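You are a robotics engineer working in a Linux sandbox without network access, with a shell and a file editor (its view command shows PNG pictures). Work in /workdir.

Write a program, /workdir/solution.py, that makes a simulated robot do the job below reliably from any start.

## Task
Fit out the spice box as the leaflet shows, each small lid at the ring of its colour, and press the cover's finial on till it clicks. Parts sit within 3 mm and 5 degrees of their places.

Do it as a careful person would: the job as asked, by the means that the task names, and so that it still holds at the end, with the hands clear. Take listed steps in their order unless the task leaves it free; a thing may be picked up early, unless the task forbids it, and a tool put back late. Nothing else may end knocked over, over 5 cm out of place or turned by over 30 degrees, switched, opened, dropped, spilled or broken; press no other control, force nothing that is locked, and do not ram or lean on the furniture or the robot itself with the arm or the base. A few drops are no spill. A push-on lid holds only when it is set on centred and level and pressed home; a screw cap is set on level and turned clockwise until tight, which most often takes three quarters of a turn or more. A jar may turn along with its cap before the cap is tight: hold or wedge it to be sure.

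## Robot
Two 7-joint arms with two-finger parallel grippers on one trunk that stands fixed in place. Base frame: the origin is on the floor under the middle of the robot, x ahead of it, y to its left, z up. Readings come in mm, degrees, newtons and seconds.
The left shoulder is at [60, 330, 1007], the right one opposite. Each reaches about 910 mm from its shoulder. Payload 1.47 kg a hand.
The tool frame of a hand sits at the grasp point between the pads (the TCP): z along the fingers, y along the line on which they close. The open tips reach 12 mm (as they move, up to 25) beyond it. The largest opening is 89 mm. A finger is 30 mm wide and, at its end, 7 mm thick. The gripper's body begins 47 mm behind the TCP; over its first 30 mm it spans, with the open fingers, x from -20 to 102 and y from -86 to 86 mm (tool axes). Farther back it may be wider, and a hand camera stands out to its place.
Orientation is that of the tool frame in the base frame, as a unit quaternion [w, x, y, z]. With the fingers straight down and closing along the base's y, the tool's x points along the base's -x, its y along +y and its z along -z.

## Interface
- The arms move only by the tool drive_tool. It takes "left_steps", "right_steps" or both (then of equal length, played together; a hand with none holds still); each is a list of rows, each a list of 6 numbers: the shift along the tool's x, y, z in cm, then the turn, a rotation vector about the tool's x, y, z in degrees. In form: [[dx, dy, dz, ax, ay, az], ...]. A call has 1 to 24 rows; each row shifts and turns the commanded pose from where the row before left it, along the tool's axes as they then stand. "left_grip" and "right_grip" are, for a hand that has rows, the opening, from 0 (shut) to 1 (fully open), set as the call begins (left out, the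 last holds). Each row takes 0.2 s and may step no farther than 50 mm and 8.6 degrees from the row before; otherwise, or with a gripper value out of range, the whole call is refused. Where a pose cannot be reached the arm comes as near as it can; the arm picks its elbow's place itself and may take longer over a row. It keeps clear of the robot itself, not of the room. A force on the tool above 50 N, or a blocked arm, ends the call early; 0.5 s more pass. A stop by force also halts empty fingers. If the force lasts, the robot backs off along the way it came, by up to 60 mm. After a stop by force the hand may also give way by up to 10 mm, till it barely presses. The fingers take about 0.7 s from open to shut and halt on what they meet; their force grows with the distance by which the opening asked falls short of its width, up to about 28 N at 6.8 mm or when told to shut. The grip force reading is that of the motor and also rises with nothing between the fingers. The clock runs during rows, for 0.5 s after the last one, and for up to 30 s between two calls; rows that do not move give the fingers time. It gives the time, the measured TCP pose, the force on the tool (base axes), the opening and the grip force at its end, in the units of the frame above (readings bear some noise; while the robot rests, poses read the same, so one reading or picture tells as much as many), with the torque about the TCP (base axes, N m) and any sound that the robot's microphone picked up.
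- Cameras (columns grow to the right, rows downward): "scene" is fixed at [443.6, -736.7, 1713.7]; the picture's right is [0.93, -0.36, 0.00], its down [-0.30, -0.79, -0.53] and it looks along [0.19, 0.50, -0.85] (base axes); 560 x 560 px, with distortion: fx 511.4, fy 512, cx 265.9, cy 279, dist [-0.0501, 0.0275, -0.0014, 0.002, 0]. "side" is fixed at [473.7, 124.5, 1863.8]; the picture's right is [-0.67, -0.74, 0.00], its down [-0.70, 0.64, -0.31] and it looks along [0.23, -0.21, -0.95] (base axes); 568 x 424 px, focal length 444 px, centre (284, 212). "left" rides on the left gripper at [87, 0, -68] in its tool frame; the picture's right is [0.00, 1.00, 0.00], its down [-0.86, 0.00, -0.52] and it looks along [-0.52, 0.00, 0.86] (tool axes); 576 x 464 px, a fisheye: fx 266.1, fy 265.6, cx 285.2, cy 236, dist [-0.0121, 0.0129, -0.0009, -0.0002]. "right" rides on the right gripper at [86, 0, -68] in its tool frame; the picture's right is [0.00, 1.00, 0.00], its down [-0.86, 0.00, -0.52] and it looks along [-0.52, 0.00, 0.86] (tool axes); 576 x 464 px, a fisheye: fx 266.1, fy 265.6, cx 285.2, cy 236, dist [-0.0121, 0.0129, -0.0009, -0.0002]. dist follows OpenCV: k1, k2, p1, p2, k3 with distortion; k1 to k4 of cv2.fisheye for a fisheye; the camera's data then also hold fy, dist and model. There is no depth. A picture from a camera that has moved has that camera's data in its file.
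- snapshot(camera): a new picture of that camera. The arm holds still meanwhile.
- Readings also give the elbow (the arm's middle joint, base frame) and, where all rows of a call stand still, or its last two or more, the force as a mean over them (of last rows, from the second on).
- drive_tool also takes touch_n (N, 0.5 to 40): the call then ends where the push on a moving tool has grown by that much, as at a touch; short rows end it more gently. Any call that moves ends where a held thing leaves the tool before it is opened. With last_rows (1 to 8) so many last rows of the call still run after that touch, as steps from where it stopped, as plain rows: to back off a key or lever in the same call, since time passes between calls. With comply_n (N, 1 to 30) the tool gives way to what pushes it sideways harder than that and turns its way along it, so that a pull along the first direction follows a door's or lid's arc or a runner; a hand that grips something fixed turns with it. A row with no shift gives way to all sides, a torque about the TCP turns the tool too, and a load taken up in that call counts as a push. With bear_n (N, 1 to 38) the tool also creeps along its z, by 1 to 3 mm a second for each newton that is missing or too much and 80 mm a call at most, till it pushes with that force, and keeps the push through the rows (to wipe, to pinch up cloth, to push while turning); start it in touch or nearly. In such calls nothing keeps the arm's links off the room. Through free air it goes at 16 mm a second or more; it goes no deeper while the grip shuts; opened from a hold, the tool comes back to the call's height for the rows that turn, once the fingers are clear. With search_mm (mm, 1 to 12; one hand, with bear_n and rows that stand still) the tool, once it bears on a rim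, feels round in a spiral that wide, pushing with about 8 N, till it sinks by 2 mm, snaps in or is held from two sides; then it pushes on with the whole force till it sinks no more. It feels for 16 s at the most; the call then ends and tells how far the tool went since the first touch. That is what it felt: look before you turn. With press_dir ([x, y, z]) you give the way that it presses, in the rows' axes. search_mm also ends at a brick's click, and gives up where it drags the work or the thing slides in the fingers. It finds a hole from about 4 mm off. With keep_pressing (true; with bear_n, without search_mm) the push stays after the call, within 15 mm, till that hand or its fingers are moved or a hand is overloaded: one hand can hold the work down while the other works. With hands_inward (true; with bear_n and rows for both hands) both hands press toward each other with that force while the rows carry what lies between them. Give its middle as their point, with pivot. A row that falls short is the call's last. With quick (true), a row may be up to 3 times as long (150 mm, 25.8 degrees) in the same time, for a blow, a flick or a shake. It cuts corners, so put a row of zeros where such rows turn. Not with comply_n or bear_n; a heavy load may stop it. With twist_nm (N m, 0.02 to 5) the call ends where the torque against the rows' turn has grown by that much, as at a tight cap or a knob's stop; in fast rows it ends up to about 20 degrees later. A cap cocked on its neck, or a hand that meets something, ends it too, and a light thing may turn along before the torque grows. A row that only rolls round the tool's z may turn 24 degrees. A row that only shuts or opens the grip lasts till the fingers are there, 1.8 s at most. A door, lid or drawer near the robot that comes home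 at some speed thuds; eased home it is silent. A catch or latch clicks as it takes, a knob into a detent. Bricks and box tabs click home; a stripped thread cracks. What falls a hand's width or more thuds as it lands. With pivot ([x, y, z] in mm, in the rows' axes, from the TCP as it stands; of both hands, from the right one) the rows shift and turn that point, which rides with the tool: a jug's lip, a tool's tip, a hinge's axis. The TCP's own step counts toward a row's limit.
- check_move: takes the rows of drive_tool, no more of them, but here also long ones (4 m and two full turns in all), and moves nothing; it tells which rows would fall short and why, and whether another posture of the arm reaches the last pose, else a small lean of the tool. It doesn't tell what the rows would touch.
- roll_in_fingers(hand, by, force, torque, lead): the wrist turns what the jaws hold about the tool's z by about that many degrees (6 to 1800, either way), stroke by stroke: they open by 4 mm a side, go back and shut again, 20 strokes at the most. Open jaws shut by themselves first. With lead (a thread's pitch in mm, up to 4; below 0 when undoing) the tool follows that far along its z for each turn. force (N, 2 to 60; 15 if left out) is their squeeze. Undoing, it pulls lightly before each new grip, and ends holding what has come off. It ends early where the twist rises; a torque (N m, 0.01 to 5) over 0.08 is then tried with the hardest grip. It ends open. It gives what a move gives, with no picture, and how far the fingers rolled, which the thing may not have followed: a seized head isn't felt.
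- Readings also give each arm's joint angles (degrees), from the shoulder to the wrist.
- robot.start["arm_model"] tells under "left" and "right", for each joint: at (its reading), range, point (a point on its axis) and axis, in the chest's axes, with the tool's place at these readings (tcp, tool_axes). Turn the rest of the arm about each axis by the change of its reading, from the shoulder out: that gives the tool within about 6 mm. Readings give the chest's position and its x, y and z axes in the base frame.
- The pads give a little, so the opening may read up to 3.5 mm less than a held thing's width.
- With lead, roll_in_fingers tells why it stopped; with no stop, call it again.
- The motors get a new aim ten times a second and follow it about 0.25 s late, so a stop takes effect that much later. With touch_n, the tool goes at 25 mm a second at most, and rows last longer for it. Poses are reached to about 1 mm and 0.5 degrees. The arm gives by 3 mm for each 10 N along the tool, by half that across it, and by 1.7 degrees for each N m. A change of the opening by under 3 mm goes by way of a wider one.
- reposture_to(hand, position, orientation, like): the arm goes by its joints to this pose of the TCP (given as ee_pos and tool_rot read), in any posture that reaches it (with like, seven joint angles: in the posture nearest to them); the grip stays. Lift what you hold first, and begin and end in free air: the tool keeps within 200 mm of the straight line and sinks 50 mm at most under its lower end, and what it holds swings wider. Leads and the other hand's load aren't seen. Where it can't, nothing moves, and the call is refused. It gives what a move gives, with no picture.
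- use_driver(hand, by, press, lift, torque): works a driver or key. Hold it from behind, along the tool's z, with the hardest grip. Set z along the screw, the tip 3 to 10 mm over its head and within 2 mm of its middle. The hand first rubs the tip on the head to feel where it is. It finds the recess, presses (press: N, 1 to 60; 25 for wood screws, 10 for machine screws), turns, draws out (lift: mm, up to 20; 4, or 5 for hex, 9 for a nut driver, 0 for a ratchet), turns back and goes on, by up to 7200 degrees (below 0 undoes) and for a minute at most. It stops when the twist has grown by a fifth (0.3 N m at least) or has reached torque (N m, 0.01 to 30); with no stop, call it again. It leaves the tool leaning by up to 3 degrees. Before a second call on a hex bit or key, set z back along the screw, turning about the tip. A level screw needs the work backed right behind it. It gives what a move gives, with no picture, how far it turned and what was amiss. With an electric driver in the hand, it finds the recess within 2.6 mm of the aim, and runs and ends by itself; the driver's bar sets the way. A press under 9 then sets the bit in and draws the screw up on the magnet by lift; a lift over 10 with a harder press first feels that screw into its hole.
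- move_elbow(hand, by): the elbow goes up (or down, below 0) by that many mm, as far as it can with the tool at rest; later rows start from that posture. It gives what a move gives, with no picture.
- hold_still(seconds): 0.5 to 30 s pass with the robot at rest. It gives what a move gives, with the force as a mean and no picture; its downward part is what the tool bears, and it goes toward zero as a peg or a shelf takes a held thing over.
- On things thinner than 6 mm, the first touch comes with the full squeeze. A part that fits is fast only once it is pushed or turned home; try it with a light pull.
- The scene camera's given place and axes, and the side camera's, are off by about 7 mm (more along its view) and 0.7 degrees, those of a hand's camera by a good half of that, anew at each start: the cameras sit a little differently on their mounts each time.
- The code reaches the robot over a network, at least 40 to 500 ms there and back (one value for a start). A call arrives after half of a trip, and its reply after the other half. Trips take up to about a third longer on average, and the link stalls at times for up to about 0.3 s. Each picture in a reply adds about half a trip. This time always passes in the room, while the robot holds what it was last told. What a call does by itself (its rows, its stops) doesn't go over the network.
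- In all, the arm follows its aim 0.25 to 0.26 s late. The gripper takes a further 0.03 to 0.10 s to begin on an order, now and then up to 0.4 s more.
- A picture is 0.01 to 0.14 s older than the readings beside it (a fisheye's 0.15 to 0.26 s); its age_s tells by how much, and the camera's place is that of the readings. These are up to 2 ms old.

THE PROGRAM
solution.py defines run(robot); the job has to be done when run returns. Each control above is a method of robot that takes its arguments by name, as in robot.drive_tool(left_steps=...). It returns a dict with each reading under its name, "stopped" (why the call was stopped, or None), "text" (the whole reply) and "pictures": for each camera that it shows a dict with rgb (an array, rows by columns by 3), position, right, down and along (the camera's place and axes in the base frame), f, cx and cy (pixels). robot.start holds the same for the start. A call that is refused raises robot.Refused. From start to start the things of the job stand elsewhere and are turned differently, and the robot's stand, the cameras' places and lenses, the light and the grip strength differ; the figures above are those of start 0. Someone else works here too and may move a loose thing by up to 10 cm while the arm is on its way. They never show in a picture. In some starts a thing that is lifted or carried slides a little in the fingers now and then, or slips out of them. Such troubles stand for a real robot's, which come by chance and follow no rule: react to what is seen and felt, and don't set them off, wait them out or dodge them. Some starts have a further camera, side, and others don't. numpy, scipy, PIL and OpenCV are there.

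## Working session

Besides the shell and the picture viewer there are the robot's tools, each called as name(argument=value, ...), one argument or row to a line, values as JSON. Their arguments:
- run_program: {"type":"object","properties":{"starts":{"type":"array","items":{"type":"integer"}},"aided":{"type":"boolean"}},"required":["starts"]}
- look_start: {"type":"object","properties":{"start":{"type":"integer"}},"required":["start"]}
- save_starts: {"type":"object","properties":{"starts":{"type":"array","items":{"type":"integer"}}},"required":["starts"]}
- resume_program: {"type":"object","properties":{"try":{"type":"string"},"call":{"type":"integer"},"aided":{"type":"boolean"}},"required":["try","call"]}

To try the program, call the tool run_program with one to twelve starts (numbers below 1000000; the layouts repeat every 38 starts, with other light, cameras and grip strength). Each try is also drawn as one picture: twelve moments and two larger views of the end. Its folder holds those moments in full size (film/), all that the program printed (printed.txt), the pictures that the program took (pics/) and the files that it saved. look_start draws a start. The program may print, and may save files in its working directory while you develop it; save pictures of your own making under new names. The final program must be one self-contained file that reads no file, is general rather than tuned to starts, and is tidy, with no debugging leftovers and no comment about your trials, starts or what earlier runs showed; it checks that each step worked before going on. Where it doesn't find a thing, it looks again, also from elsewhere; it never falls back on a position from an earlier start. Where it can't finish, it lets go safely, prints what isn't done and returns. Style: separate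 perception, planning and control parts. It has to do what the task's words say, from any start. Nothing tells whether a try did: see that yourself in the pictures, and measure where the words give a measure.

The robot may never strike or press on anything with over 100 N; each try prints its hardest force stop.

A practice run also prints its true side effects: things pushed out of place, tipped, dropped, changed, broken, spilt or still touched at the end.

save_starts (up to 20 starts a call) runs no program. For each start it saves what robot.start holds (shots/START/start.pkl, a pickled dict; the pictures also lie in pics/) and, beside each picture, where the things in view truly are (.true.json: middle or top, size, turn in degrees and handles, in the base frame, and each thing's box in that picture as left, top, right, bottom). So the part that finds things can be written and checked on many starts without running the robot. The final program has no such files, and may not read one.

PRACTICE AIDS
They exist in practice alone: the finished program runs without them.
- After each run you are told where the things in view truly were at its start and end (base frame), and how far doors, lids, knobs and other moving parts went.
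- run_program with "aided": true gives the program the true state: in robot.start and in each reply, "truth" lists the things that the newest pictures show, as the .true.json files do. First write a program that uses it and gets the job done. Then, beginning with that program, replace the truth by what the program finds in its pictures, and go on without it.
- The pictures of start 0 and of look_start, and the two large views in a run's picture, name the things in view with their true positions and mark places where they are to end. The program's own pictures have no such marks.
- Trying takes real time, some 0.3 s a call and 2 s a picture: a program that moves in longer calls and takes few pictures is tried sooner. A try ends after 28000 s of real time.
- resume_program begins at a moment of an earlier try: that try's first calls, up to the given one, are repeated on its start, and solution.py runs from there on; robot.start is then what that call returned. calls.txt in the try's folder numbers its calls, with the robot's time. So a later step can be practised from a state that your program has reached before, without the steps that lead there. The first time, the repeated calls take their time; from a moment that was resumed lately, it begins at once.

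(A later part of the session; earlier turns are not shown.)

```bash
cd /workdir && cat src/b_perception.py
```

```text
# ======================================================================================
# Perception
# ======================================================================================

Circle = namedtuple("Circle", "middle score")


def picture_axes(picture):
    left, _, right = np.linalg.svd(np.column_stack([picture[k] for k in ("right", "down", "along")]))
    return left @ right


class Mount:
    """Where a camera sits on its tool: as given, and the correction (shift, turn) found for it."""

    def __init__(self, picture, tool):
        self.axes = tool.axes.T @ picture_axes(picture)
        self.place = tool.axes.T @ (np.asarray(picture["position"], float) - tool.place)
        self.correction = np.zeros(6)


class View:
    """A picture of a hand's fisheye camera, with its geometry and a mask of the hand itself."""

    def __init__(self, picture, mount, tcp, opening):
        self.image = np.asarray(picture["rgb"], np.float32)
        self.focal = np.array([picture["f"], picture["fy"]])
        self.centre = np.array([picture["cx"], picture["cy"]])
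        self.bend = np.asarray(picture["dist"], float)
        self.mount = mount
        self.tool = Pose(tcp, picture_axes(picture) @ mount.axes.T)
        self.correct(mount.correction)
        self.clear = self._clear_of_hand(opening)

    def correct(self, correction):
        self.place = self.tool.place + self.tool.axes @ (self.mount.place + correction[:3])
        self.axes = self.tool.axes @ self.mount.axes @ turned(correction[3:6])

    def within(self, frame):
        """The same view with all places counted in another frame, whose x-y plane is then the level."""
        view = copy.copy(self)
        view.place, view.axes = seen_from(frame, Pose(self.place, self.axes))
        return view

    def _stretch(self, angle):
        square, k = angle * angle, self.bend
        return 1 + square * (k[0] + square * (k[1] + square * (k[2] + square * k[3])))

    def project(self, points):
        local = (points - self.place) @ self.axes
        aside = np.hypot(local[..., 0], local[..., 1]) + 1e-9
        angle = np.arctan2(aside, local[..., 2])
        return local[..., :2] * (angle * self._stretch(angle) / aside)[..., None] * self.focal + self.centre

    def on_level(self, pixels, height):
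        """Where the rays of these pixels meet a level plane."""
        flat = (pixels - self.centre) / self.focal
        bent = np.linalg.norm(flat, axis=-1, keepdims=True) + 1e-12
        angle = bent
        for _ in range(6):
            angle = bent / self._stretch(angle)
        rays = np.concatenate([flat * np.sin(angle) / bent, np.cos(angle)], -1) @ self.axes.T
        return self.place + rays * (height - self.place[2]) / rays[..., 2:]

    def sample(self, points):
        """The colours at a 2-D array of points, and which of the points the camera can see."""
        pixels = self.project(points).astype(np.float32)
        return (cv2.remap(self.image, pixels, None, cv2.INTER_CUBIC),
                cv2.remap(self.clear, pixels, None, cv2.INTER_NEAREST))

    def _clear_of_hand(self, opening):
        rows, columns = self.image.shape[:2]
        clear = np.zeros((rows, columns), np.uint8)
        cv2.circle(clear, tuple(int(c) for c in self.centre), columns // 2 - 4, 1, -1)
        for block in hand_blocks(opening):
            grid = np.stack(np.meshgrid(*(np.linspace(*span, 4) for span in block)), -1).reshape(-1, 3)
            pixels = self.project(self.tool.place + grid @ self.tool.axes.T)
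            cv2.fillConvexPoly(clear, cv2.convexHull(pixels.round().astype(np.int32)), 0)
        return cv2.erode(clear, np.ones((7, 7), np.uint8), borderValue=0).astype(np.float32)


def level_grid(xs, ys, height):
    return np.stack(np.broadcast_arrays(xs[:, None], ys[None, :], float(height)), -1)


def grid_around(middle, half, step):
    offsets = np.arange(-round(half / step), round(half / step) + 1) * step
    return level_grid(middle[0] + offsets, middle[1] + offsets, middle[2])


def correlate(field, kernel):
    return cv2.filter2D(field.astype(np.float32), -1, kernel.astype(np.float32), borderType=cv2.BORDER_CONSTANT)


def kernel_offsets(radius, step):
    offsets = np.arange(-int(radius / step) - 1, int(radius / step) + 2) * step
    return np.meshgrid(offsets, offsets, indexing="ij")


def ring_map(view, grid, radii):
    """For each grid point: how well edges run along circles round it (-1..1), and the share seen.

    Only the edges' direction counts, so bright steel that mirrors the bench is found as well."""
    step = grid[1, 0, 0] - grid[0, 0, 0]
    colours, seen = view.sample(grid)
    colours = cv2.GaussianBlur(colours, (0, 0), 0.6 / step)
    along_x, along_y = np.gradient(colours, step, axis=(0, 1))
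    xx, yy, xy = (along_x ** 2).sum(-1), (along_y ** 2).sum(-1), (along_x * along_y).sum(-1)
    weight = seen / (xx + yy + 25.0)
    x, y = kernel_offsets(max(radii) + 2, step)
    band = sum(np.exp(-0.5 * ((np.hypot(x, y) - radius) / 0.6) ** 2) for radius in radii)
    band /= band.sum()
    double = 2 * np.arctan2(y, x)
    total = correlate((xx - yy) * weight, band * np.cos(double)) + correlate(2 * xy * weight, band * np.sin(double))
    share = correlate(seen, band)
    return total / np.maximum(share, 0.5), share


def brassiness(colours):
    red, green, blue = np.moveaxis(colours, -1, 0)
    return (np.minimum(green, 2 * red - green) - blue) / (red + 15.0)


def brass_map(view, grid, radii):
    """For each grid point: how much brassier a disc is than its surroundings, and the share seen."""
    step, radius = grid[1, 0, 0] - grid[0, 0, 0], radii[0]
    colours, seen = view.sample(grid)
    brass = np.clip(brassiness(colours), 0.1, 0.6) * seen
    distance = np.hypot(*kernel_offsets(2 * radius, step))
    disc, border = distance < radius, (distance > 1.3 * radius) & (distance < 2 * radius)
    share = correlate(seen, disc / disc.sum())
    inside = correlate(brass, disc / disc.sum()) / np.maximum(share, 0.5)
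    outside = correlate(brass, border) / np.maximum(correlate(seen, border), 1.0)
    return inside - outside, share


def refine_circle(view, middle, radii, free_height=False):
    """Centres concentric level circles on the edges of the picture, to a fraction of a pixel."""
    middle, step = np.array(middle, float), 0.1
    spokes = heading(np.linspace(0, 360, int(np.clip(4 * max(radii), 72, 240)), endpoint=False))
    for span, stride in ((1.5, 0.3), (0.6, 0.1)):
        lengths = np.arange(min(radii) - 4.5, max(radii) + 4.5, step)
        colours, seen = view.sample(middle + spokes[:, None] * lengths[None, :, None])
        edge = np.linalg.norm(gaussian_filter1d(colours, 3.0, axis=1, order=1), axis=-1) * seen / step
        edge /= edge.max(1, keepdims=True) + 10.0
        shifts = np.arange(-span, span + 1e-6, stride)
        trials = np.stack(np.meshgrid(shifts, shifts, shifts if free_height else [0.0]), -1).reshape(-1, 3)
        outward = trials[:, :2] @ spokes[:, :2].T + trials[:, 2:]
        votes = sum(edge[np.arange(len(spokes)), np.rint((radius + outward - lengths[0]) / step).astype(int)]
                    for radius in radii).mean(1)
        weights = np.exp((votes - votes.max()) / (0.01 * votes.max() + 1e-9))
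        shift_x, shift_y, growth = weights @ trials / weights.sum()
        middle += (shift_x, shift_y, 0.0)
        middle = view.place + (middle - view.place) * np.mean(radii) / (np.mean(radii) + growth)
    return middle


def find_circle(view, guess, radii, reach, free_height=False):
    """The best level circle of these radii within reach of the guess."""
    step = 0.5 if max(radii) + reach < 60 else 1.0
    grid = grid_around(guess, reach + max(radii) + 4, step)
    score, _ = ring_map(view, grid, radii)
    score[np.linalg.norm(grid - guess, axis=-1) > reach] = -1.0
    best = np.unravel_index(score.argmax(), score.shape)
    return Circle(refine_circle(view, grid[best], radii, free_height), float(score[best]))


def paint_at(view, middle, inner, outer):
    """The colour of a painted band, from those of its pixels that have the least glare."""
    spokes = heading(np.arange(0, 360, 5.0))
    colours, seen = view.sample(middle + spokes[:, None] * np.linspace(inner, outer, 5)[None, :, None])
    colours = colours[seen > 0]
    if len(colours) < 30:
        return None
    return np.median(colours[colours.min(1) <= np.percentile(colours.min(1), 60)], axis=0)


def paint_traits(colour):
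    """A colour's tint, or its lightness as far as it is grey; both depend little on the light."""
    colour = np.maximum(np.asarray(colour, float), 0.0)
    top, spread = colour.max(), np.ptp(colour)
    vivid = min(spread / (top + 10.0) / 0.4, 1.0) ** 2
    tint = (colour - colour.min()) / (spread + 0.12 * top + 8.0)
    return np.r_[vivid * tint, (1 - vivid) * 0.4 * np.log((top + 10.0) / 115.0)]


def paint_mismatch(colour):
    """How unlike each of COLOURS this colour is."""
    if colour is None:
        return np.ones(len(COLOURS))
    return np.array([np.linalg.norm(paint_traits(colour) - paint_traits(PAINT[name])) for name in COLOURS])


class Liner(namedtuple("Liner", "middle notch score")):
    """The liner lying level: the middle of its top and the direction of its notch."""

    @property
    def pose(self):
        return Pose(self.middle, turned(self.notch * UP))

    def hole(self, hole):
        return self.middle + hole_offsets(self.notch)[hole]


def hole_mark(kind):
    """The circles that show at a hole with this kind of part on top, and their height over the liner."""
    return (RING, 0.0) if kind is None else (kind.mark, kind.seat + kind.mark_height - LINER_TOP)


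def match_holes(view, guess, reach, notches, fitted):
    """The place and turn of the liner at which the most of its holes' circles show."""
    edge, maps = int(LINER_RADIUS) + 5, {}
    for kind in set(fitted):
        radii, height = hole_mark(kind)
        grid = grid_around(guess + height * UP, reach + edge, 1.0)
        maps[kind] = cv2.dilate(ring_map(view, grid, radii)[0], np.ones((3, 3), np.uint8))
    size, best = len(grid) - 2 * edge, Liner(guess, 0.0, -1.0)
    for notch in notches:
        corners = edge + np.rint(hole_offsets(notch)[:, :2]).astype(int)
        total = np.mean([maps[kind][i:i + size, j:j + size] for kind, (i, j) in zip(fitted, corners)], axis=0)
        i, j = np.unravel_index(total.argmax(), total.shape)
        if total[i, j] > best.score:
            best = Liner(at_height(grid[i + edge, j + edge], guess[2]), notch, float(total[i, j]))
    return best


def find_liner(view, guess, reach):
    """The liner with empty holes: the middle of its top, and the direction of its notch."""
    best = match_holes(view, guess, reach, np.arange(0, 360 / 7, 1.5), [None] * 8)
    paints = [paint_mismatch(paint_at(view, find_circle(view, hole, RING, 4).middle, RING[0] + 1.2, RING[1] - 1.2))
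              for hole in best.middle + hole_offsets(best.notch)[:7]]
    first = min(range(7), key=lambda start: sum(paints[(start + k) % 7][k] for k in range(7)))
    return best._replace(notch=wrapped(best.notch + first * 360 / 7))


def circle_at_hole(view, liner, hole, kind, reach=3.0):
    radii, height = hole_mark(kind)
    return find_circle(view, liner.hole(hole) + height * UP, radii, reach)


def follow_liner(view, liner, fitted, reach):
    """The liner in the box, from what stands in its holes; None if too little of that shows."""
    turns = np.arange(-24, 25, 1.5) if reach > 20 else np.arange(-4.5, 5, 1.5)
    rough = match_holes(view, liner.middle, reach, liner.notch + turns, fitted)
    circles = [circle_at_hole(view, rough, hole, kind) for hole, kind in enumerate(fitted)]
    good = [hole for hole, circle in enumerate(circles) if circle.score > 0.5]
    if len(good) < (4 if reach > 20 else 3):
        return None
    seen = np.array([circles[hole].middle[:2] for hole in good])
    fit = least_squares(lambda x: (x[:2] + hole_offsets(x[2])[good, :2] - seen).ravel(),
                        np.r_[rough.middle[:2], rough.notch], loss="soft_l1", f_scale=0.5).x
    return Liner(at_height(fit, liner.middle[2]), fit[2], rough.score)


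def ring_pixels(view, liner, reach=5):
    """The index and the pixel of the middle of each ring that shows well."""
    rings = [find_circle(view, hole, RING, reach, True) for hole in liner.middle + hole_offsets(liner.notch)]
    good = [k for k, ring in enumerate(rings) if ring.score > 0.5]
    return good, view.project(np.array([rings[k].middle for k in good]).reshape(-1, 3))


def calibrate(views, liners):
    """Finds the camera's correction from several views of the liner at rest.

    Returns it with the liner's pose and the worst view's mean miss in pixels."""
    sightings = [ring_pixels(view, liner) for view, liner in zip(views, liners)]

    def misses(unknowns):
        holes = unknowns[6:9] + hole_offsets(unknowns[9])
        for view in views:
            view.correct(unknowns[:6])
        return [view.project(holes[good]) - pixels for view, (good, pixels) in zip(views, sightings)]

    def residuals(unknowns):
        return np.r_[np.concatenate(misses(unknowns)).ravel(), unknowns[:3] / 20, unknowns[3:6] / 2]

    start = np.r_[views[0].mount.correction, liners[0].middle, liners[0].notch]
    fit = least_squares(residuals, start, loss="soft_l1", f_scale=0.5).x
    worst = max(np.median(np.linalg.norm(miss, axis=1)) if len(miss) > 2 else np.inf for miss in misses(fit))
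    return fit[:6], Liner(fit[6:9], fit[9], liners[0].score), worst


def liner_pose(view, pose):
    """The liner's full pose (x toward the notch) from a rough one; None if too few of its rings show."""
    for reach in (9, 4):
        local = view.within(pose)
        good, pixels = ring_pixels(local, Liner(np.zeros(3), 0.0, 0.0), reach)
        if len(good) < 4:
            return None
        holes = hole_offsets(0.0)[good]
        fit = least_squares(lambda x: (local.project(x[:3] + holes @ turned(x[3:]).T) - pixels).ravel(),
                            np.zeros(6), loss="soft_l1", f_scale=0.3)
        pose = composed(pose, Pose(fit.x[:3], turned(fit.x[3:])))
    trace("liner_pose", len(good), np.median(np.abs(fit.fun)), pose.place, lean_of(pose))  #dbg
    return pose if np.median(np.abs(fit.fun)) < 0.8 else None


def cup_is_seated(view, liner, hole):
    """Whether a cup's rim shows as a bright line where it belongs."""
    rim = circle_at_hole(view, liner, hole, CUP, 1.5).middle
    radii = np.array([19.5, 20.3, 21.6, 22.4, 23.7, 24.5])
    colours, seen = view.sample(rim + heading(np.arange(0, 360, 5.0))[:, None] * radii[None, :, None])
    inside, on, outside = colours[seen.all(1)].reshape(-1, 3, 6).mean(2).T + 10.0
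    line = np.sum(on > 1.05 * np.maximum(inside, outside)) / max(len(on), 36)
    trace("cup?", hole, line, apart(rim, liner.hole(hole)))  #dbg
    return line > 0.25 and apart(rim, liner.hole(hole)) < 1.8


def lid_is_seated(view, liner, hole):
    """Whether a lid of the ring's colour shows where it belongs."""
    rim = circle_at_hole(view, liner, hole, LID, 2.0)
    mismatch = paint_mismatch(paint_at(view, rim.middle + UP, *LID_PAINT))
    trace("lid?", hole, rim.score, apart(rim.middle, liner.hole(hole)), mismatch[hole], mismatch.min())  #dbg
    return (rim.score > 0.6 and apart(rim.middle, liner.hole(hole)) < 2.0
            and mismatch[hole] < min(0.4, mismatch.min() + 0.1) and not cup_is_seated(view, liner, hole))


def find_key(view, box):
    """The direction of the brass key inside the box whose rim's middle is given, or None."""
    depth, across, height = np.meshgrid(np.linspace(0.05, 0.85, 5), np.linspace(-1, 1, 9), (0.5, 0.75, 1.0))
    outward = (KEY_BASE + depth * (KEY_APEX - KEY_BASE)).ravel()
    aside = (across * (1 - depth) * KEY_WIDTH / 2).ravel()
    angles = np.arange(-180, 180, 0.2)
    points = (box + heading(angles)[:, None] * outward[:, None] + heading(angles + 90)[:, None] * aside[:, None]
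              + UP * (height.ravel() * KEY_HEIGHT - BOX_HEIGHT)[:, None])
    colours, seen = view.sample(points)
    brass = np.clip(brassiness(colours), 0.0, 0.45).mean(1)
    flank = 50
    contrast = brass - np.maximum(np.roll(brass, flank), np.roll(brass, -flank))
    contrast[maximum_filter(1 - seen.min(1), 2 * flank + 1, mode="wrap") > 0] = 0.0
    best = int(contrast.argmax())
    if contrast[best] < 0.08:
        return None
    near = np.arange(-flank, flank + 1)
    weights = np.maximum(brass[(best + near) % len(angles)] - (brass[best] - 0.6 * contrast[best]), 0.0)
    return float(angles[best] + 0.2 * weights @ near / weights.sum())


def survey_map(views, height, radii, measure):
    """Joins the views' score maps on one level. A circle at another height doesn't add up."""
    xs, ys = (np.arange(*span, 1.0) for span in WORK_AREA)
    total, weights, count = (np.zeros((len(xs), len(ys)), np.float32) for _ in range(3))
    for view in views:
        near = np.abs(ys - view.place[1]) < 300 + max(radii)
        grid = level_grid(xs, ys[near], height)
        score, share = measure(view, grid, radii)
        seen = share > 0.6
        weight = seen * (300.0 / np.linalg.norm(grid - view.place, axis=-1)) ** 2
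        total[:, near] += weight * cv2.dilate(score, np.ones((3, 3), np.uint8))
        weights[:, near] += weight
        count[:, near] += seen
    score = total / (weights + 1e-6) * np.where(count > 1, 1.0, 0.7)
    peaks = np.argwhere((score == maximum_filter(score, 31)) & (score > 0.05))
    return sorted((Circle(np.array([xs[i], ys[j], height]), float(score[i, j])) for i, j in peaks),
                  key=lambda circle: -circle.score)


@dataclass(eq=False)
class Part:
    """A loose part: the middle of its underside and, for a lid, how unlike each colour it is."""
    kind: Kind
    place: np.ndarray
    mismatch: np.ndarray = None


def lid_mismatch(views, place):
    """How unlike each of COLOURS the lid at this place is, by the views that see it best."""
    disc = place + (LID.mark_height + 1) * UP
    paints = [paint_at(view, disc, *LID_PAINT) for view in sorted(views, key=lambda view: apart(view.place, disc))]
    return np.mean([paint_mismatch(paint) for paint in paints if paint is not None][:3] or [paint_mismatch(None)], axis=0)


def find_parts(views, bench, box):
    """The loose parts that stand upright on the bench, the surest first."""
    parts = []

    def add(kind, circle):
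        place = at_height(circle.middle, bench)
        if (apart(place, box) > BOX_RADIUS + kind.radius - 15
                and all(apart(place, part.place) > part.kind.radius + kind.radius - 12 for part in parts)):
            parts.append(Part(kind, place, lid_mismatch(views, place) if kind is LID else None))
            trace("part", kind.name, place[:2], circle.score, "" if kind is not LID else (COLOURS[parts[-1].mismatch.argmin()], np.sort(parts[-1].mismatch)[:2]))  #dbg
            return True
        return False

    small = [(kind, circle) for kind in (CUP, LID)
             for circle in survey_map(views, bench + kind.mark_height, kind.mark, ring_map) if circle.score > 0.52]
    for kind, circle in sorted(small, key=lambda found: -found[1].score):
        add(kind, circle)
    any(add(COVER, circle) for circle in survey_map(views, bench + 10, (104.5,), ring_map) if circle.score > 0.25)
    any(add(FINIAL, circle) for circle in survey_map(views, bench + FINIAL.mark_height, FINIAL.mark, brass_map) if circle.score > 0.12)
    return parts
```

```bash
cd /workdir && cat src/c_planning.py src/d_control.py
```

```text
# ======================================================================================
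# Planning
# ======================================================================================

Obstacle = namedtuple("Obstacle", "top radius")        # an upright cylinder; top is its top's middle


def hand_axes(azimuth, tilt):
    """Fingers down and leaning toward the azimuth, closing level, with the camera on top."""
    ahead, angle = heading(azimuth), np.radians(tilt)
    x, z = np.cos(angle) * ahead + np.sin(angle) * UP, np.sin(angle) * ahead - np.cos(angle) * UP
    return np.column_stack([x, np.cross(z, x), z])


def pinch_pose(corner, azimuth, tilt, width):
    """The pose at which the lower corners of the fingers flank a point."""
    axes = hand_axes(azimuth, tilt)
    return Pose(corner - axes @ (-FINGER_HALF_WIDTH, 0.0, tip_reach(width)), axes)


def spare_reach(shoulder, pose):
    """How much farther the arm could stretch at this pose."""
    wrist = pose.place - HAND_LENGTH * pose.axes[:, 2] - shoulder
    along = wrist @ pose.axes[:, 2]
    return ARM_LENGTH - np.hypot(along, np.linalg.norm(wrist - along * pose.axes[:, 2]) - WRIST_OFFSET)


def viewing_pose(shoulder, camera, eye, swing=0.0, tilt=35.0):
    """The pose that brings the camera to the eye point, or as near as the arm reaches with ease."""
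    outward = azimuth_of(eye - shoulder)
    axes = hand_axes(outward + swing, tilt)
    poses = (Pose(eye - axes @ camera - back * heading(outward), axes) for back in range(0, 600, 5))
    return next(pose for pose in poses if spare_reach(shoulder, pose) > 20)


def clearance(pose, opening, obstacles):
    """The least gap between the hand and the obstacles."""
    points = np.vstack([np.stack(np.meshgrid(*(np.linspace(*span, 5) for span in block)), -1).reshape(-1, 3)
                        for block in hand_blocks(opening)]) @ pose.axes.T + pose.place
    return min((np.maximum(np.linalg.norm(points[:, :2] - top[:2], axis=1) - radius, points[:, 2] - top[2]).min()
                for top, radius in obstacles), default=np.inf)


def best_pinch(shoulder, corner, tilt, width, opening, obstacles):
    """The pinch that best keeps clear of the obstacles and of a stretched arm."""
    def cost(swing, pose):
        reach = spare_reach(shoulder, pose)
        gap = clearance(pose, opening, obstacles)
        return (abs(swing) / 10 + max(0, 6 - gap) + 20 * max(0, 1.5 - gap)
                + max(0, 30 - reach) / 2 + (np.inf if reach < 3 else 0))

    outward = azimuth_of(corner - shoulder)
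    poses = {swing: pinch_pose(corner, outward + swing, tilt, width) for swing in range(-60, 61, 10)}
    return min(poses.items(), key=lambda item: cost(*item))[1]


def best_tilt(shoulder, kind, corners):
    """The lean of the hand, the same at all these pinch points, that leaves the arm some reach; or None."""
    for tilt, least in ((38, 25), (42, 20), (46, 15), (50, 6)):
        poses = (pinch_pose(corner, azimuth_of(corner - shoulder), tilt, kind.width) for corner in corners)
        if all(spare_reach(shoulder, pose) > least for pose in poses):
            return tilt
    return None


def liner_pinch(shoulder, liner, seat):
    """The tool's pose in the liner's frame that serves both where it lies and at its seat, or None.

    The fingers go into two holes with one between them: a narrower pinch wedges itself out."""
    holes = hole_offsets(0.0)[:7]
    middles = (np.roll(holes, 1, axis=0) + np.roll(holes, -1, axis=0)) / 2
    for tilt, least in ((42, 20), (46, 12), (50, 2)):
        pinches = [pinch_pose(middle - SPAN_DEPTH * UP, azimuth_of(-middle), tilt, SPAN) for middle in 1.04 * middles]
        reaches = [min(spare_reach(shoulder, composed(frame, pinch)) for frame in (liner, seat)) for pinch in pinches]
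        if max(reaches) > least:
            return pinches[int(np.argmax(reaches))]
    return None


def way_over(start, goal, height):
    """Up, across and down, with the TCP no lower than the height on the way across."""
    ends = [Pose(at_height(end.place, max(end.place[2], height)), end.axes) for end in (start, goal)]
    return ends + [goal]


def rows_along(start, way, pace):
    """The rows of drive_tool for straight legs through the poses, with a short halt at each corner."""
    rows = []
    for goal in way:
        shift, turn = goal.place - start.place, turn_between(start.axes, goal.axes)
        count = int(np.ceil(max(np.linalg.norm(shift) / pace, np.linalg.norm(turn) / 8.0) - 1e-6))
        if count and rows:
            rows.append(np.zeros(6))
        for k in range(count):
            rows.append(np.r_[(start.axes @ turned(turn * k / count)).T @ shift / 10, turn] / count)
        start = goal
    return [row.tolist() for row in rows]


def free_spot(near, radius, obstacles, usable):
    """The usable place nearest to the given one where a part has room all round, or None."""
    spots = grid_around(near, 300, 15).reshape(-1, 3)
    for spot in sorted(spots, key=lambda spot: apart(spot, near)):
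        if all(apart(spot, top) > radius + other + 25 for top, other in obstacles) and usable(spot):
            return spot
    return None


def height_over(start, goal, radius, obstacles):
    """The top of the highest obstacle near the straight way of something that wide."""
    way = np.linspace(start[:2], goal[:2], 60)
    return max((top[2] for top, other in obstacles
                if np.linalg.norm(way - top[:2], axis=1).min() < radius + other + 15), default=-np.inf)


class Scene:
    """What is known of the bench: its height, the box, what is fitted and what lies loose."""

    def __init__(self):
        self.bench = BENCH_HEIGHT
        self.box = None                                # the middle of its rim
        self.liner = None                              # once it is in the box
        self.fitted = [None] * 8                       # the kind of part on top at each hole
        self.covered = False
        self.parts = []

    def level(self, place, height):
        return at_height(place, self.bench + height)

    def loose(self, kind):
        return [part for part in self.parts if part.kind is kind]

    def obstacles(self, without=None):
        """All that stands on the bench but for one loose part, or what is in one hole."""
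        things = [Obstacle(part.place + part.kind.height * UP, part.kind.radius)
                  for part in self.parts if part is not without]
        things += [Obstacle(self.level(self.liner.hole(hole), kind.seat + kind.height), kind.radius)
                   for hole, kind in enumerate(self.fitted) if kind and hole != without]
        if self.covered:
            things += [Obstacle(self.level(self.box, COVER.seat + height), radius)
                       for height, radius in ((COVER_DOME, COVER.radius), (COVER.height, 15.0))]
        return things + [Obstacle(self.level(self.box, BOX_HEIGHT), BOX_RADIUS)]


# ======================================================================================
# Control
# ======================================================================================

STILL = [0.0] * 6
ELBOW_UP = [0, -10, 0, 135, 0, 10, 0]
FAST, CARRYING = 45.0, 25.0                            # mm a row


class Trouble(Exception):
    """A step did not work; the message tells what is amiss."""


class Slipped(Trouble):
    """The part is no longer between the fingers."""


class Arm:
    """One arm with its gripper and its camera. Both arms share the newest readings."""

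    def __init__(self, robot, side, readings):
        self.robot, self.side, self.readings = robot, side, readings
        self.shoulder = np.array(readings["chest position"]) + SHOULDERS[side] @ np.array(readings["chest axes"])
        self.mount = Mount(readings["pictures"][side], self.pose)
        self.load = None                               # the width of what the fingers should hold
        self.heard = ""                                # the sounds during its moves

    @property
    def pose(self):
        quaternion = np.roll(self.readings[f"{self.side}_tool_rot"], -1)
        return Pose(np.array(self.readings[f"{self.side}_ee_pos"], float), Rotation.from_quat(quaternion).as_matrix())

    @property
    def opening(self):
        return self.readings[f"{self.side}_opening"]

    def _drive(self, rows, **options):
        """Plays the rows; returns why they were stopped, or None."""
        for first in range(0, len(rows), 24):
            reply = self.robot.drive_tool(**{f"{self.side}_steps": rows[first:first + 24]}, **options)
            self.readings.update(reply)
            self.heard += str(reply.get("heard") or "")
            if self.load and (self.opening < self.load - 5 or "left the tool" in (self.readings["stopped"] or "")):
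                self.load = None
                raise Slipped("it slipped out of the fingers")
            if self.readings["stopped"]:
                return self.readings["stopped"]
        return None

    def reaches(self, *way, pace=FAST, opening=None, rest=1, **options):
        """Goes straight through the poses; tells whether it got to the last."""
        if opening is not None:
            options[f"{self.side}_grip"] = opening / FULL_OPENING
        stopped = self._drive(rows_along(self.pose, way, pace) + [STILL] * rest, **options)
        return not stopped and np.linalg.norm(self.pose.place - way[-1].place) < 10

    def move(self, *way, **options):
        if not self.reaches(*way, **options):
            raise Trouble(f"the {self.side} arm can't get to {way[-1].place.round()}")

    def travel(self, goal, height, opening=None):
        """Goes to the pose by way of the height and comes to rest there; unwinds the wrist if need be."""
        options = {"pace": CARRYING if self.load else FAST, "opening": opening, "rest": 2}
        if self.reaches(*way_over(self.pose, goal, height), **options) and (self.load or not self.is_twisted):
            return
        here, there = (backed(Pose(at_height(end.place, max(end.place[2], height + 90)), end.axes), 70)
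                       for end in (self.pose, goal))
        self.reaches(Pose(at_height(self.pose.place, max(self.pose.place[2], height)), here.axes), here, **options)
        self.turn_over(there)
        self.move(*way_over(self.pose, goal, height), **options)

    def steady(self, goal):
        """Trims the pose by the readings; the joints' friction leaves it a little off."""
        for _ in range(4):
            miss = goal.place - self.pose.place
            if np.hypot(*miss[:2]) < 0.5 and abs(miss[2]) < 2.0:
                return
            share = 1.0 if np.linalg.norm(miss) > 2.0 else 0.5
            self.move(Pose(self.pose.place + share * miss, goal.axes), pace=10)
        if apart(goal.place, self.pose.place) > 2.5:
            raise Trouble(f"the {self.side} arm falls short of {goal.place.round()}")

    def lower(self, goal, force, pace=5.0):
        """Goes down till the pose or a touch; returns how far above the pose it ended."""
        self.reaches(goal, pace=pace, touch_n=force)
        return self.pose.place[2] - goal.place[2]

    def pinch(self, width):
        """Shuts the fingers; tells whether something about that wide is between them."""
        self._drive([STILL], **{f"{self.side}_grip": 0.0})
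        self.load = self.opening if abs(self.opening - width) < 4.5 else None
        return self.load is not None

    def release(self, opening):
        self.load = None
        self._drive([STILL], **{f"{self.side}_grip": opening / FULL_OPENING})

    def turn_over(self, pose):
        """Brings the hand to a pose in free air by way of the joints, with the elbow up."""
        quaternion = np.roll(Rotation.from_matrix(pose.axes).as_quat(), 1)
        try:
            self.readings.update(self.robot.reposture_to(
                hand=self.side, position=pose.place.tolist(), orientation=quaternion.tolist(), like=ELBOW_UP))
        except self.robot.Refused as refusal:
            raise Trouble(f"the {self.side} arm can't change its posture: {refusal}") from refusal

    @property
    def is_twisted(self):
        """Whether the forearm has rolled so far that the arm loses reach."""
        return abs(self.readings[f"{self.side}_joint angles"][4]) > 65

    def look(self):
        picture = self.robot.snapshot(camera=self.side)["pictures"][self.side]
        return View(picture, self.mount, self.pose.place, self.opening)
```

```bash
cd /workdir && cat src/e_job.py
```

```text
# ======================================================================================
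# The job
# ======================================================================================

PARKING = {"left": Pose(np.array([430.0, 520.0, 1020.0]), hand_axes(20, 35)),
           "right": Pose(np.array([470.0, -480.0, 1020.0]), hand_axes(-15, 35))}
# Height, way back, way aside, swing and tilt of the views that a camera is calibrated by.
CALIBRATION_VIEWS = ((200, 30, 0, 0, 30), (200, 50, -70, 40, 35), (200, 70, 70, 15, 48),
                     (260, 110, 0, 0, 42), (200, 70, -70, -15, 48), (200, 50, 70, -40, 35))
SURVEY_STOPS = (250, 100, -50, -200, -380, -560)
NUDGES = ((0, 0), (0, 0), (1.2, 0), (-1.2, 0), (0, 1.2), (0, -1.2))
TRIES = 6

# A part in the fingers: its underside's middle in the tool frame, the hand's lean, where it stood.
Hold = namedtuple("Hold", "kind offset tilt origin")


class Job:
    def __init__(self, robot):
        readings = dict(robot.start)
        self.left, self.right = (Arm(robot, side, readings) for side in ("left", "right"))
        self.scene = Scene()
        self.level = self.scene.level
        self.hold = None
        self.surveyed = False

    # ---- getting about and looking

    def travel(self, arm, goal, opening=None, height=112.0):
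        other = self.left if arm is self.right else self.right
        if apart(other.pose.place, PARKING[other.side].place) > 30:
            self.park(other)
        arm.travel(goal, self.scene.bench + height + COVER.seat * self.scene.covered, opening)

    def park(self, arm):
        arm.travel(PARKING[arm.side], self.scene.bench + 180, FULL_OPENING)

    def look_from(self, arm, eye, swing=0.0, tilt=35.0):
        self.travel(arm, viewing_pose(arm.shoulder, arm.mount.place, eye, swing, tilt), FULL_OPENING)
        return arm.look()

    def look_at(self, arm, place, height=200.0, back=40.0, aside=0.0, swing=0.0, tilt=35.0):
        ahead = azimuth_of(place - arm.shoulder) + swing
        eye = self.level(place, height) - back * heading(ahead) + aside * heading(ahead + 90)
        return self.look_from(arm, eye, swing, tilt)

    def get_ready(self):
        for arm in (self.left, self.right):
            arm.reaches(Pose(PARKING[arm.side].place, arm.pose.axes))
            arm.turn_over(PARKING[arm.side])

    def calibrate(self, arm, liner):
        """Corrects the arm's camera by views of the liner; returns where that truly is."""
        views = [self.look_at(arm, liner.middle, *stance) for stance in CALIBRATION_VIEWS]
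        correction, liner, miss = calibrate(views, [find_liner(view, liner.middle, 130) for view in views])
        trace("calibrated", arm.side, correction, liner, miss)  #dbg
        if miss > 1.2:
            raise Trouble("the views of the liner don't agree")
        arm.mount.correction = correction
        return liner

    def search_liner(self, arm, places):
        for place in places:
            view = self.look_at(arm, self.level(place, 0), 260, 50)
            liner = find_liner(view, self.level(place, LINER_HEIGHT + 8), 170)
            trace("liner", liner)  #dbg
            if liner.score > 0.55:
                return liner, view
        raise Trouble("the liner is not to be seen")

    def search_box(self):
        """The box's rim and the direction of its key."""
        arm = self.left
        for place in ((780, -150), (720, -270), (720, -20)):
            view = self.look_at(arm, self.level(place, 0), 260, 40)
            box = find_circle(view, self.level(place, BOX_HEIGHT), BOX_RIM, 160)
            trace("box", box)  #dbg
            for back, swing in ((45, -15), (15, 0), (60, 15)) if box.score > 0.3 else ():
                view = self.look_at(arm, box.middle, 200, back, 0, swing, 36)
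                box = find_circle(view, box.middle, BOX_RIM, 15)
                key = find_key(view, box.middle)
                trace("box", box, key)  #dbg
                if box.score > 0.4 and key is not None:
                    return box.middle, key
        raise Trouble("the box or its key is not to be seen")

    def follow_box(self, view, reaches=(8, 130)):
        """Brings the place of the box with the liner in it up to date."""
        scene = self.scene
        for reach in reaches:
            liner = follow_liner(view, scene.liner, scene.fitted, reach)
            if liner:
                scene.liner, scene.box = liner, self.level(liner.middle, BOX_HEIGHT)
                return
        raise Trouble("the box is not where it was")

    def survey(self, rows=(560,)):
        arm, scene, views = self.right, self.scene, []
        for x in rows:
            for y in SURVEY_STOPS:
                views.append(self.look_from(arm, self.level((x, y), 265)))
        if not scene.covered:
            self.follow_box(self.look_at(arm, scene.box, 230))
        scene.parts = find_parts(views, scene.bench, scene.box)
        self.surveyed = True

    def find(self, kind, fits=lambda part: True):
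        """The loose parts of a kind that fit a test; looks again, from more places, if there is none."""
        for rows in (None, (560,), (560, 720)):
            if rows:
                self.survey(rows)
            parts = [part for part in self.scene.loose(kind) if fits(part)]
            if parts and self.surveyed:
                return parts
        raise Trouble(f"the {kind.name} is not to be seen")

    # ---- handling a round part

    def pick(self, arm, part, goal):
        """Looks at the part from close by and pinches it so that the hand also reaches the goal with it."""
        kind, scene = part.kind, self.scene
        tilt = best_tilt(arm.shoulder, kind, [place + kind.pinch * UP for place in (part.place, goal)])
        if tilt is None:
            raise Trouble(f"the {kind.name} or its place is out of reach")
        pose = best_pinch(arm.shoulder, part.place + kind.pinch * UP, tilt, kind.width, kind.opening, scene.obstacles(part))
        over = max(kind.height + 25, 53) - kind.pinch
        self.travel(arm, backed(raised(pose, over), 40), kind.opening)
        found = find_circle(arm.look(), part.place + kind.mark_height * UP, kind.mark, 15)
        trace("pick", kind.name, found, found.middle - part.place, tilt, azimuth_of(pose.axes[:, 2]))  #dbg
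        if found.score < 0.55:
            raise Trouble(f"the {kind.name} is not where it was")
        place = at_height(found.middle, part.place[2])
        pose = Pose(pose.place + place - part.place, pose.axes)
        arm.move(raised(pose, kind.height - kind.pinch + 8))
        if arm.lower(pose, 4) > 3 or not arm.pinch(kind.width):
            arm.release(kind.opening)
            raise Trouble(f"the fingers missed the {kind.name}")
        scene.parts.remove(part)
        self.hold = Hold(kind, seen_from(arm.pose, Pose(place, np.eye(3))).place * (1, 0, 1), tilt, place)

    def pose_for(self, arm, seat, obstacles):
        """The tool's pose with the underside of the held part at the seat."""
        kind, offset, tilt, _ = self.hold
        axes = best_pinch(arm.shoulder, seat + kind.pinch * UP, tilt, kind.width, kind.width + 6, obstacles).axes
        return Pose(seat - axes @ offset, axes)

    def carry(self, arm, goal):
        """Goes to the pose, with the held part a little above all that is in its way."""
        kind, offset = self.hold[:2]
        ends = [pose.place + pose.axes @ offset for pose in (arm.pose, goal)]
        top = max(height_over(*ends, kind.radius + 25, self.scene.obstacles()), self.scene.bench) + 12
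        arm.travel(goal, top - (goal.axes @ offset)[2])

    def set_down(self, arm, spot):
        kind = self.hold.kind
        pose = self.pose_for(arm, spot, self.scene.obstacles())
        self.carry(arm, raised(pose, 14))
        arm.lower(raised(pose, -4), 3)
        place = self.level(arm.pose.place + arm.pose.axes @ self.hold.offset, 0)
        arm.release(kind.opening)
        self.scene.parts.append(Part(kind, place))
        return self.scene.parts[-1]

    def spot_for(self, kind, near, arms, without=None):
        """A free place on the bench that these arms reach with ease."""
        def usable(spot):
            return spot[0] > BENCH_EDGE + 25 + kind.radius and all(
                best_tilt(arm.shoulder, kind, [spot + kind.pinch * UP]) in (38, 42) for arm in arms)

        spot = free_spot(self.level(near, 0), kind.radius, self.scene.obstacles(without), usable)
        if spot is None:
            raise Trouble(f"there is no room to put the {kind.name} down")
        return spot

    def bring_near(self, part):
        """The left arm sets a part that only it reaches where the right arm reaches it too."""
        if best_tilt(self.right.shoulder, part.kind, [part.place + part.kind.pinch * UP]):
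            return part
        spot = self.spot_for(part.kind, part.place, (self.left, self.right), part)
        self.pick(self.left, part, spot)
        return self.set_down(self.left, spot)

    def insert(self, pose, lead, beyond, slack):
        """Lowers the held part into its seat; where it lands on an edge, tries a little aside."""
        arm = self.right
        arm.move(Pose(at_height(pose.place, arm.pose.place[2]), pose.axes), raised(pose, lead + 4), pace=CARRYING)
        for nudge in NUDGES:
            goal = Pose(pose.place + at_height(nudge, 0), pose.axes)
            arm.steady(raised(goal, lead + 4))
            gap = arm.lower(raised(goal, -beyond), 5) - beyond
            trace("gap", gap, arm.pose.place - pose.place)  #dbg
            if gap < slack:
                return gap
        raise Trouble(f"the {self.hold.kind.name} does not go home")

    def fit_at_hole(self, part, hole):
        arm, scene, kind = self.right, self.scene, part.kind
        drop = 4.0 if kind is CUP else 0.0              # the fingers stop short of the cups around
        self.pick(arm, self.bring_near(part), self.level(scene.liner.hole(hole), kind.seat + drop))
        pose = self.pose_for(arm, self.level(scene.liner.hole(hole), kind.seat + drop), scene.obstacles(hole)[:-1])
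        over = kind.height + 12 - drop
        self.carry(arm, backed(raised(pose, over), 55))
        view, before = arm.look(), scene.liner
        self.follow_box(view)
        if apart(scene.liner.hole(hole), before.hole(hole)) > 8:
            raise Trouble("the box has been moved")
        target = circle_at_hole(view, scene.liner, hole, scene.fitted[hole], 2.0)
        trace("fit", kind.name, hole, azimuth_of(pose.axes[:, 2]), scene.liner, "target", target.score, target.middle - scene.liner.hole(hole))  #dbg
        pose = Pose(self.level(target.middle, kind.seat + drop) - pose.axes @ self.hold.offset, pose.axes)
        if kind is CUP:
            self.insert(pose, kind.lead - drop, 0.0, 6.0)
        else:
            self.insert(pose, kind.lead, 4.0, 2.5)
        arm.release(kind.width + 7)
        scene.fitted[hole] = kind
        arm.move(raised(arm.pose, over + 20), backed(raised(pose, over + 20), 45), rest=2, opening=kind.width + 7)
        if not self.is_seated(arm.look(), hole) and not self.is_seated(self.look_at(arm, scene.box, 210, 50), hole):
            scene.fitted[hole] = None if kind is CUP else CUP
            raise Trouble(f"the {kind.name} at the {COLOURS[hole]} ring is not seated")

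    def is_seated(self, view, hole):
        self.follow_box(view)
        return (cup_is_seated if self.scene.fitted[hole] is CUP else lid_is_seated)(view, self.scene.liner, hole)

    # ---- trying again

    def make_safe(self):
        """Puts down what a hand still holds and lifts the hands clear."""
        self.surveyed = False
        for arm in (self.left, self.right):
            try:
                if arm.load and self.hold:
                    self.set_down(arm, self.spot_for(self.hold.kind, self.hold.origin, (arm,)))
            except Slipped:
                pass
            arm.reaches(Pose(at_height(arm.pose.place, max(arm.pose.place[2], self.scene.bench + 150)), arm.pose.axes))

    def persist(self, step, *arguments):
        for tries_left in reversed(range(TRIES)):
            try:
                return step(*arguments)
            except Trouble as trouble:
                trace("TROUBLE", step.__name__, arguments, trouble, self.left.readings["clock"])  #dbg
                self.make_safe()
                if not tries_left:
                    raise

    # ---- the steps of the leaflet

    def fit_liner(self):
        self.persist(self.get_ready)
        home = self.persist(self.measure_bench)
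        self.persist(self.seat_liner, home)
        self.persist(self.measure_box)

    def measure_bench(self):
        liner, _ = self.search_liner(self.left, LINER_PLACES)
        liner = self.calibrate(self.left, liner)
        self.scene.bench = liner.middle[2] - LINER_HEIGHT
        return liner.pose

    def measure_box(self):
        scene = self.scene
        liner, _ = self.search_liner(self.right, [scene.box] + LINER_PLACES[::-1])
        scene.liner = self.calibrate(self.right, liner)
        scene.bench = scene.liner.middle[2] - LINER_TOP
        scene.box = self.level(scene.liner.middle, BOX_HEIGHT)

    def locate_liner(self, near):
        """The liner's full pose, wherever it lies."""
        liner, view = self.search_liner(self.left, [near] + LINER_PLACES)
        rough = liner_pose(view, liner.pose) or liner.pose
        for back, aside in ((50, 0), (30, 50), (30, -50)):
            pose = liner_pose(self.look_at(self.left, rough.place, rough.place[2] - self.scene.bench + 180, back, aside), rough)
            if pose and lean_of(pose) < 2.5 and pose.place[2] < self.scene.bench + LINER_HEIGHT + 2.5:
                return Pose(self.level(pose.place, LINER_HEIGHT), turned(azimuth_of(pose.axes[:, 0]) * UP))
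            if pose:
                return pose
        raise Trouble("the liner is not where it was")

    def liner_is_seated(self, lying):
        box = find_circle(self.left.look(), self.level(lying.place, BOX_HEIGHT), BOX_RIM, 3)
        trace("liner seated?", box.score, box.middle - lying.place, lying.place[2] - self.scene.bench, lean_of(lying))  #dbg
        return box.score > 0.4 and lying.place[2] < self.scene.bench + LINER_TOP + 3.5 and lean_of(lying) < 2.5

    def seat_liner(self, home):
        arm, scene = self.left, self.scene
        if scene.box is not None:
            lying = self.locate_liner(arm.pose.place)
            if apart(lying.place, scene.box) < 15 and self.liner_is_seated(lying):
                return
            if lying.place[2] > scene.bench + LINER_HEIGHT or apart(lying.place, scene.box) < BOX_RADIUS + LINER_RADIUS:
                self.put_liner_down(self.lift_liner(lying, home), home)
        scene.box, key = self.search_box()
        seat = Pose(self.level(scene.box, LINER_TOP), turned(key * UP))
        lying = self.locate_liner(home.place)
        pinch = self.lift_liner(lying, seat)
        arm.travel(raised(composed(seat, pinch), 46), arm.pose.place[2] - 2)
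        held = liner_pose(arm.look(), raised(seat, 46))
        pinch = seen_from(held, arm.pose) if held else pinch
        if not held or not self.insert_liner(seat, pinch):
            self.put_liner_down(pinch, lying)
            raise Trouble("the liner does not go into the box")
        arm.release(SPAN_OPENING)
        if not self.liner_is_seated(self.locate_liner(scene.box)):
            raise Trouble("the liner is not seated")

    def lift_liner(self, lying, goal):
        arm = self.left
        pinch = liner_pinch(arm.shoulder, lying, goal)
        if pinch is None:
            raise Trouble("the liner or the box is out of reach")
        pose = composed(lying, pinch)
        self.travel(arm, composed(lying, raised(pinch, 22)), SPAN_OPENING, 90)
        if arm.lower(pose, 4) > 3 or not arm.pinch(SPAN):
            arm.release(SPAN_OPENING)
            raise Trouble("the fingers missed the liner")
        arm.move(raised(arm.pose, 50), pace=10)
        return pinch

    def insert_liner(self, seat, pinch):
        arm = self.left
        for (x, y), turn in zip(NUDGES, (0, 0, 1.2, -1.2, -1.2, 1.2)):
            pose = composed(Pose(seat.place + (x, y, 0), turned(turn * UP) @ seat.axes), pinch)
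            arm.move(raised(pose, 32), pace=10)
            arm.steady(raised(pose, 32))
            gap = arm.lower(raised(pose, -2), 4, 3) - 2
            held = liner_pose(arm.look(), raised(seat, gap))
            trace("liner gap", gap, held and (held.place - seat.place, turn_between(seat.axes, held.axes)))  #dbg
            if gap < 8:
                return True
            pinch = seen_from(held, arm.pose) if held else pinch
            arm.move(raised(arm.pose, 32 - gap), pace=10)
        return False

    def put_liner_down(self, pinch, place):
        arm = self.left
        pose = composed(place, pinch)
        arm.travel(raised(pose, 20), pose.place[2] + 50)
        arm.lower(raised(pose, -3), 4)
        arm.release(SPAN_OPENING)

    def holes_far_first(self):
        return sorted(range(8), key=lambda hole: -apart(self.scene.liner.hole(hole), self.right.shoulder))

    def fit_cups(self):
        for hole in self.holes_far_first():
            self.persist(self.fit_cup, hole)

    def fit_cup(self, hole):
        self.fit_at_hole(min(self.find(CUP), key=lambda cup: apart(cup.place, self.scene.box)), hole)

    def fit_lids(self):
        for hole in self.holes_far_first():
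            self.persist(self.fit_lid, hole)

    def fit_lid(self, hole):
        lids = self.find(LID, lambda lid: lid.mismatch is not None and lid.mismatch.argmin() == hole)
        self.fit_at_hole(min(lids, key=lambda lid: lid.mismatch[hole]), hole)

    def fit_cover(self):
        self.persist(self.seat_cover)

    def seat_cover(self):
        arm, scene = self.right, self.scene
        cover, = self.find(COVER)
        view = self.look_at(arm, scene.box, 230, 10)
        self.follow_box(view)
        rim = find_circle(view, scene.box, BOX_RIM, 3)
        trace("rim", rim, scene.liner)  #dbg
        seat = self.level((rim.middle + scene.box) / 2, COVER.seat)
        self.pick(arm, cover, seat)
        pose = self.pose_for(arm, seat, [])
        self.carry(arm, raised(pose, LID.seat + LID.height + 12 - COVER.seat))
        self.insert(pose, COVER.lead + 4, 4.0, 2.5)
        arm.release(COVER.opening)
        scene.covered = True
        boss = find_circle(self.look_at(arm, seat, 240, 10), seat + COVER.mark_height * UP, COVER.mark, 10)
        trace("boss", boss.score, boss.middle - seat)  #dbg
        if boss.score < 0.5 or apart(boss.middle, seat) > 4:
            raise Trouble("the cover is not seated")
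        scene.box = self.level(boss.middle, BOX_HEIGHT)

    def fit_finial(self):
        self.persist(self.press_finial)

    def press_finial(self):
        arm, scene = self.right, self.scene
        finial, = self.find(FINIAL)
        seat = self.level(scene.box, FINIAL.seat)
        self.pick(arm, self.bring_near(finial), seat)
        pose = self.pose_for(arm, seat, [])
        self.carry(arm, backed(raised(pose, 22), 50))
        view = arm.look()
        boss = find_circle(view, seat, COVER.mark, 8)
        expected = arm.pose.place + arm.pose.axes @ self.hold.offset + FINIAL.mark_height * UP
        held = find_circle(view, expected, FINIAL.mark, 4)
        trace("boss", boss, find_circle(view, boss.middle + 7.5 * UP, (3.6,), 3), "held", held.score, held.middle - expected)  #dbg
        if boss.score < 0.55:
            raise Trouble("the cover's pin is not where it was")
        pose = Pose(boss.middle - pose.axes @ self.hold.offset, pose.axes)
        arm.move(raised(pose, 22), raised(pose, 13), pace=CARRYING)
        arm.heard, start = "", 13.0
        for nudge, force in zip(NUDGES, (12, 16, 16, 16, 16, 20)):
            goal = Pose(pose.place + at_height(nudge, 0), pose.axes)
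            arm.steady(raised(goal, start))
            gap = arm.lower(raised(goal, -14), force, 3) - 14
            trace("finial gap", gap, arm.heard)  #dbg
            if "snap" in arm.heard or "click" in arm.heard:
                arm.release(FINIAL.opening)
                self.look_at(arm, seat, 270, 10)  #dbg
                self.look_at(arm, seat, 220, 160, 0, 0, 65)  #dbg
                return
            start = max(gap, 0.0) + 3.0
        raise Trouble("the finial does not click")


def run(robot):
    job = Job(robot)
    steps = {"liner": job.fit_liner, "cups": job.fit_cups, "lids": job.fit_lids,
             "cover": job.fit_cover, "finial": job.fit_finial}
    try:
        for name in list(steps):
            steps[name]()
            del steps[name]
    except Trouble as trouble:
        print(f"Not done: {', '.join(steps)}; {trouble}.")
    for arm in (job.right, job.left):
        job.park(arm)
```

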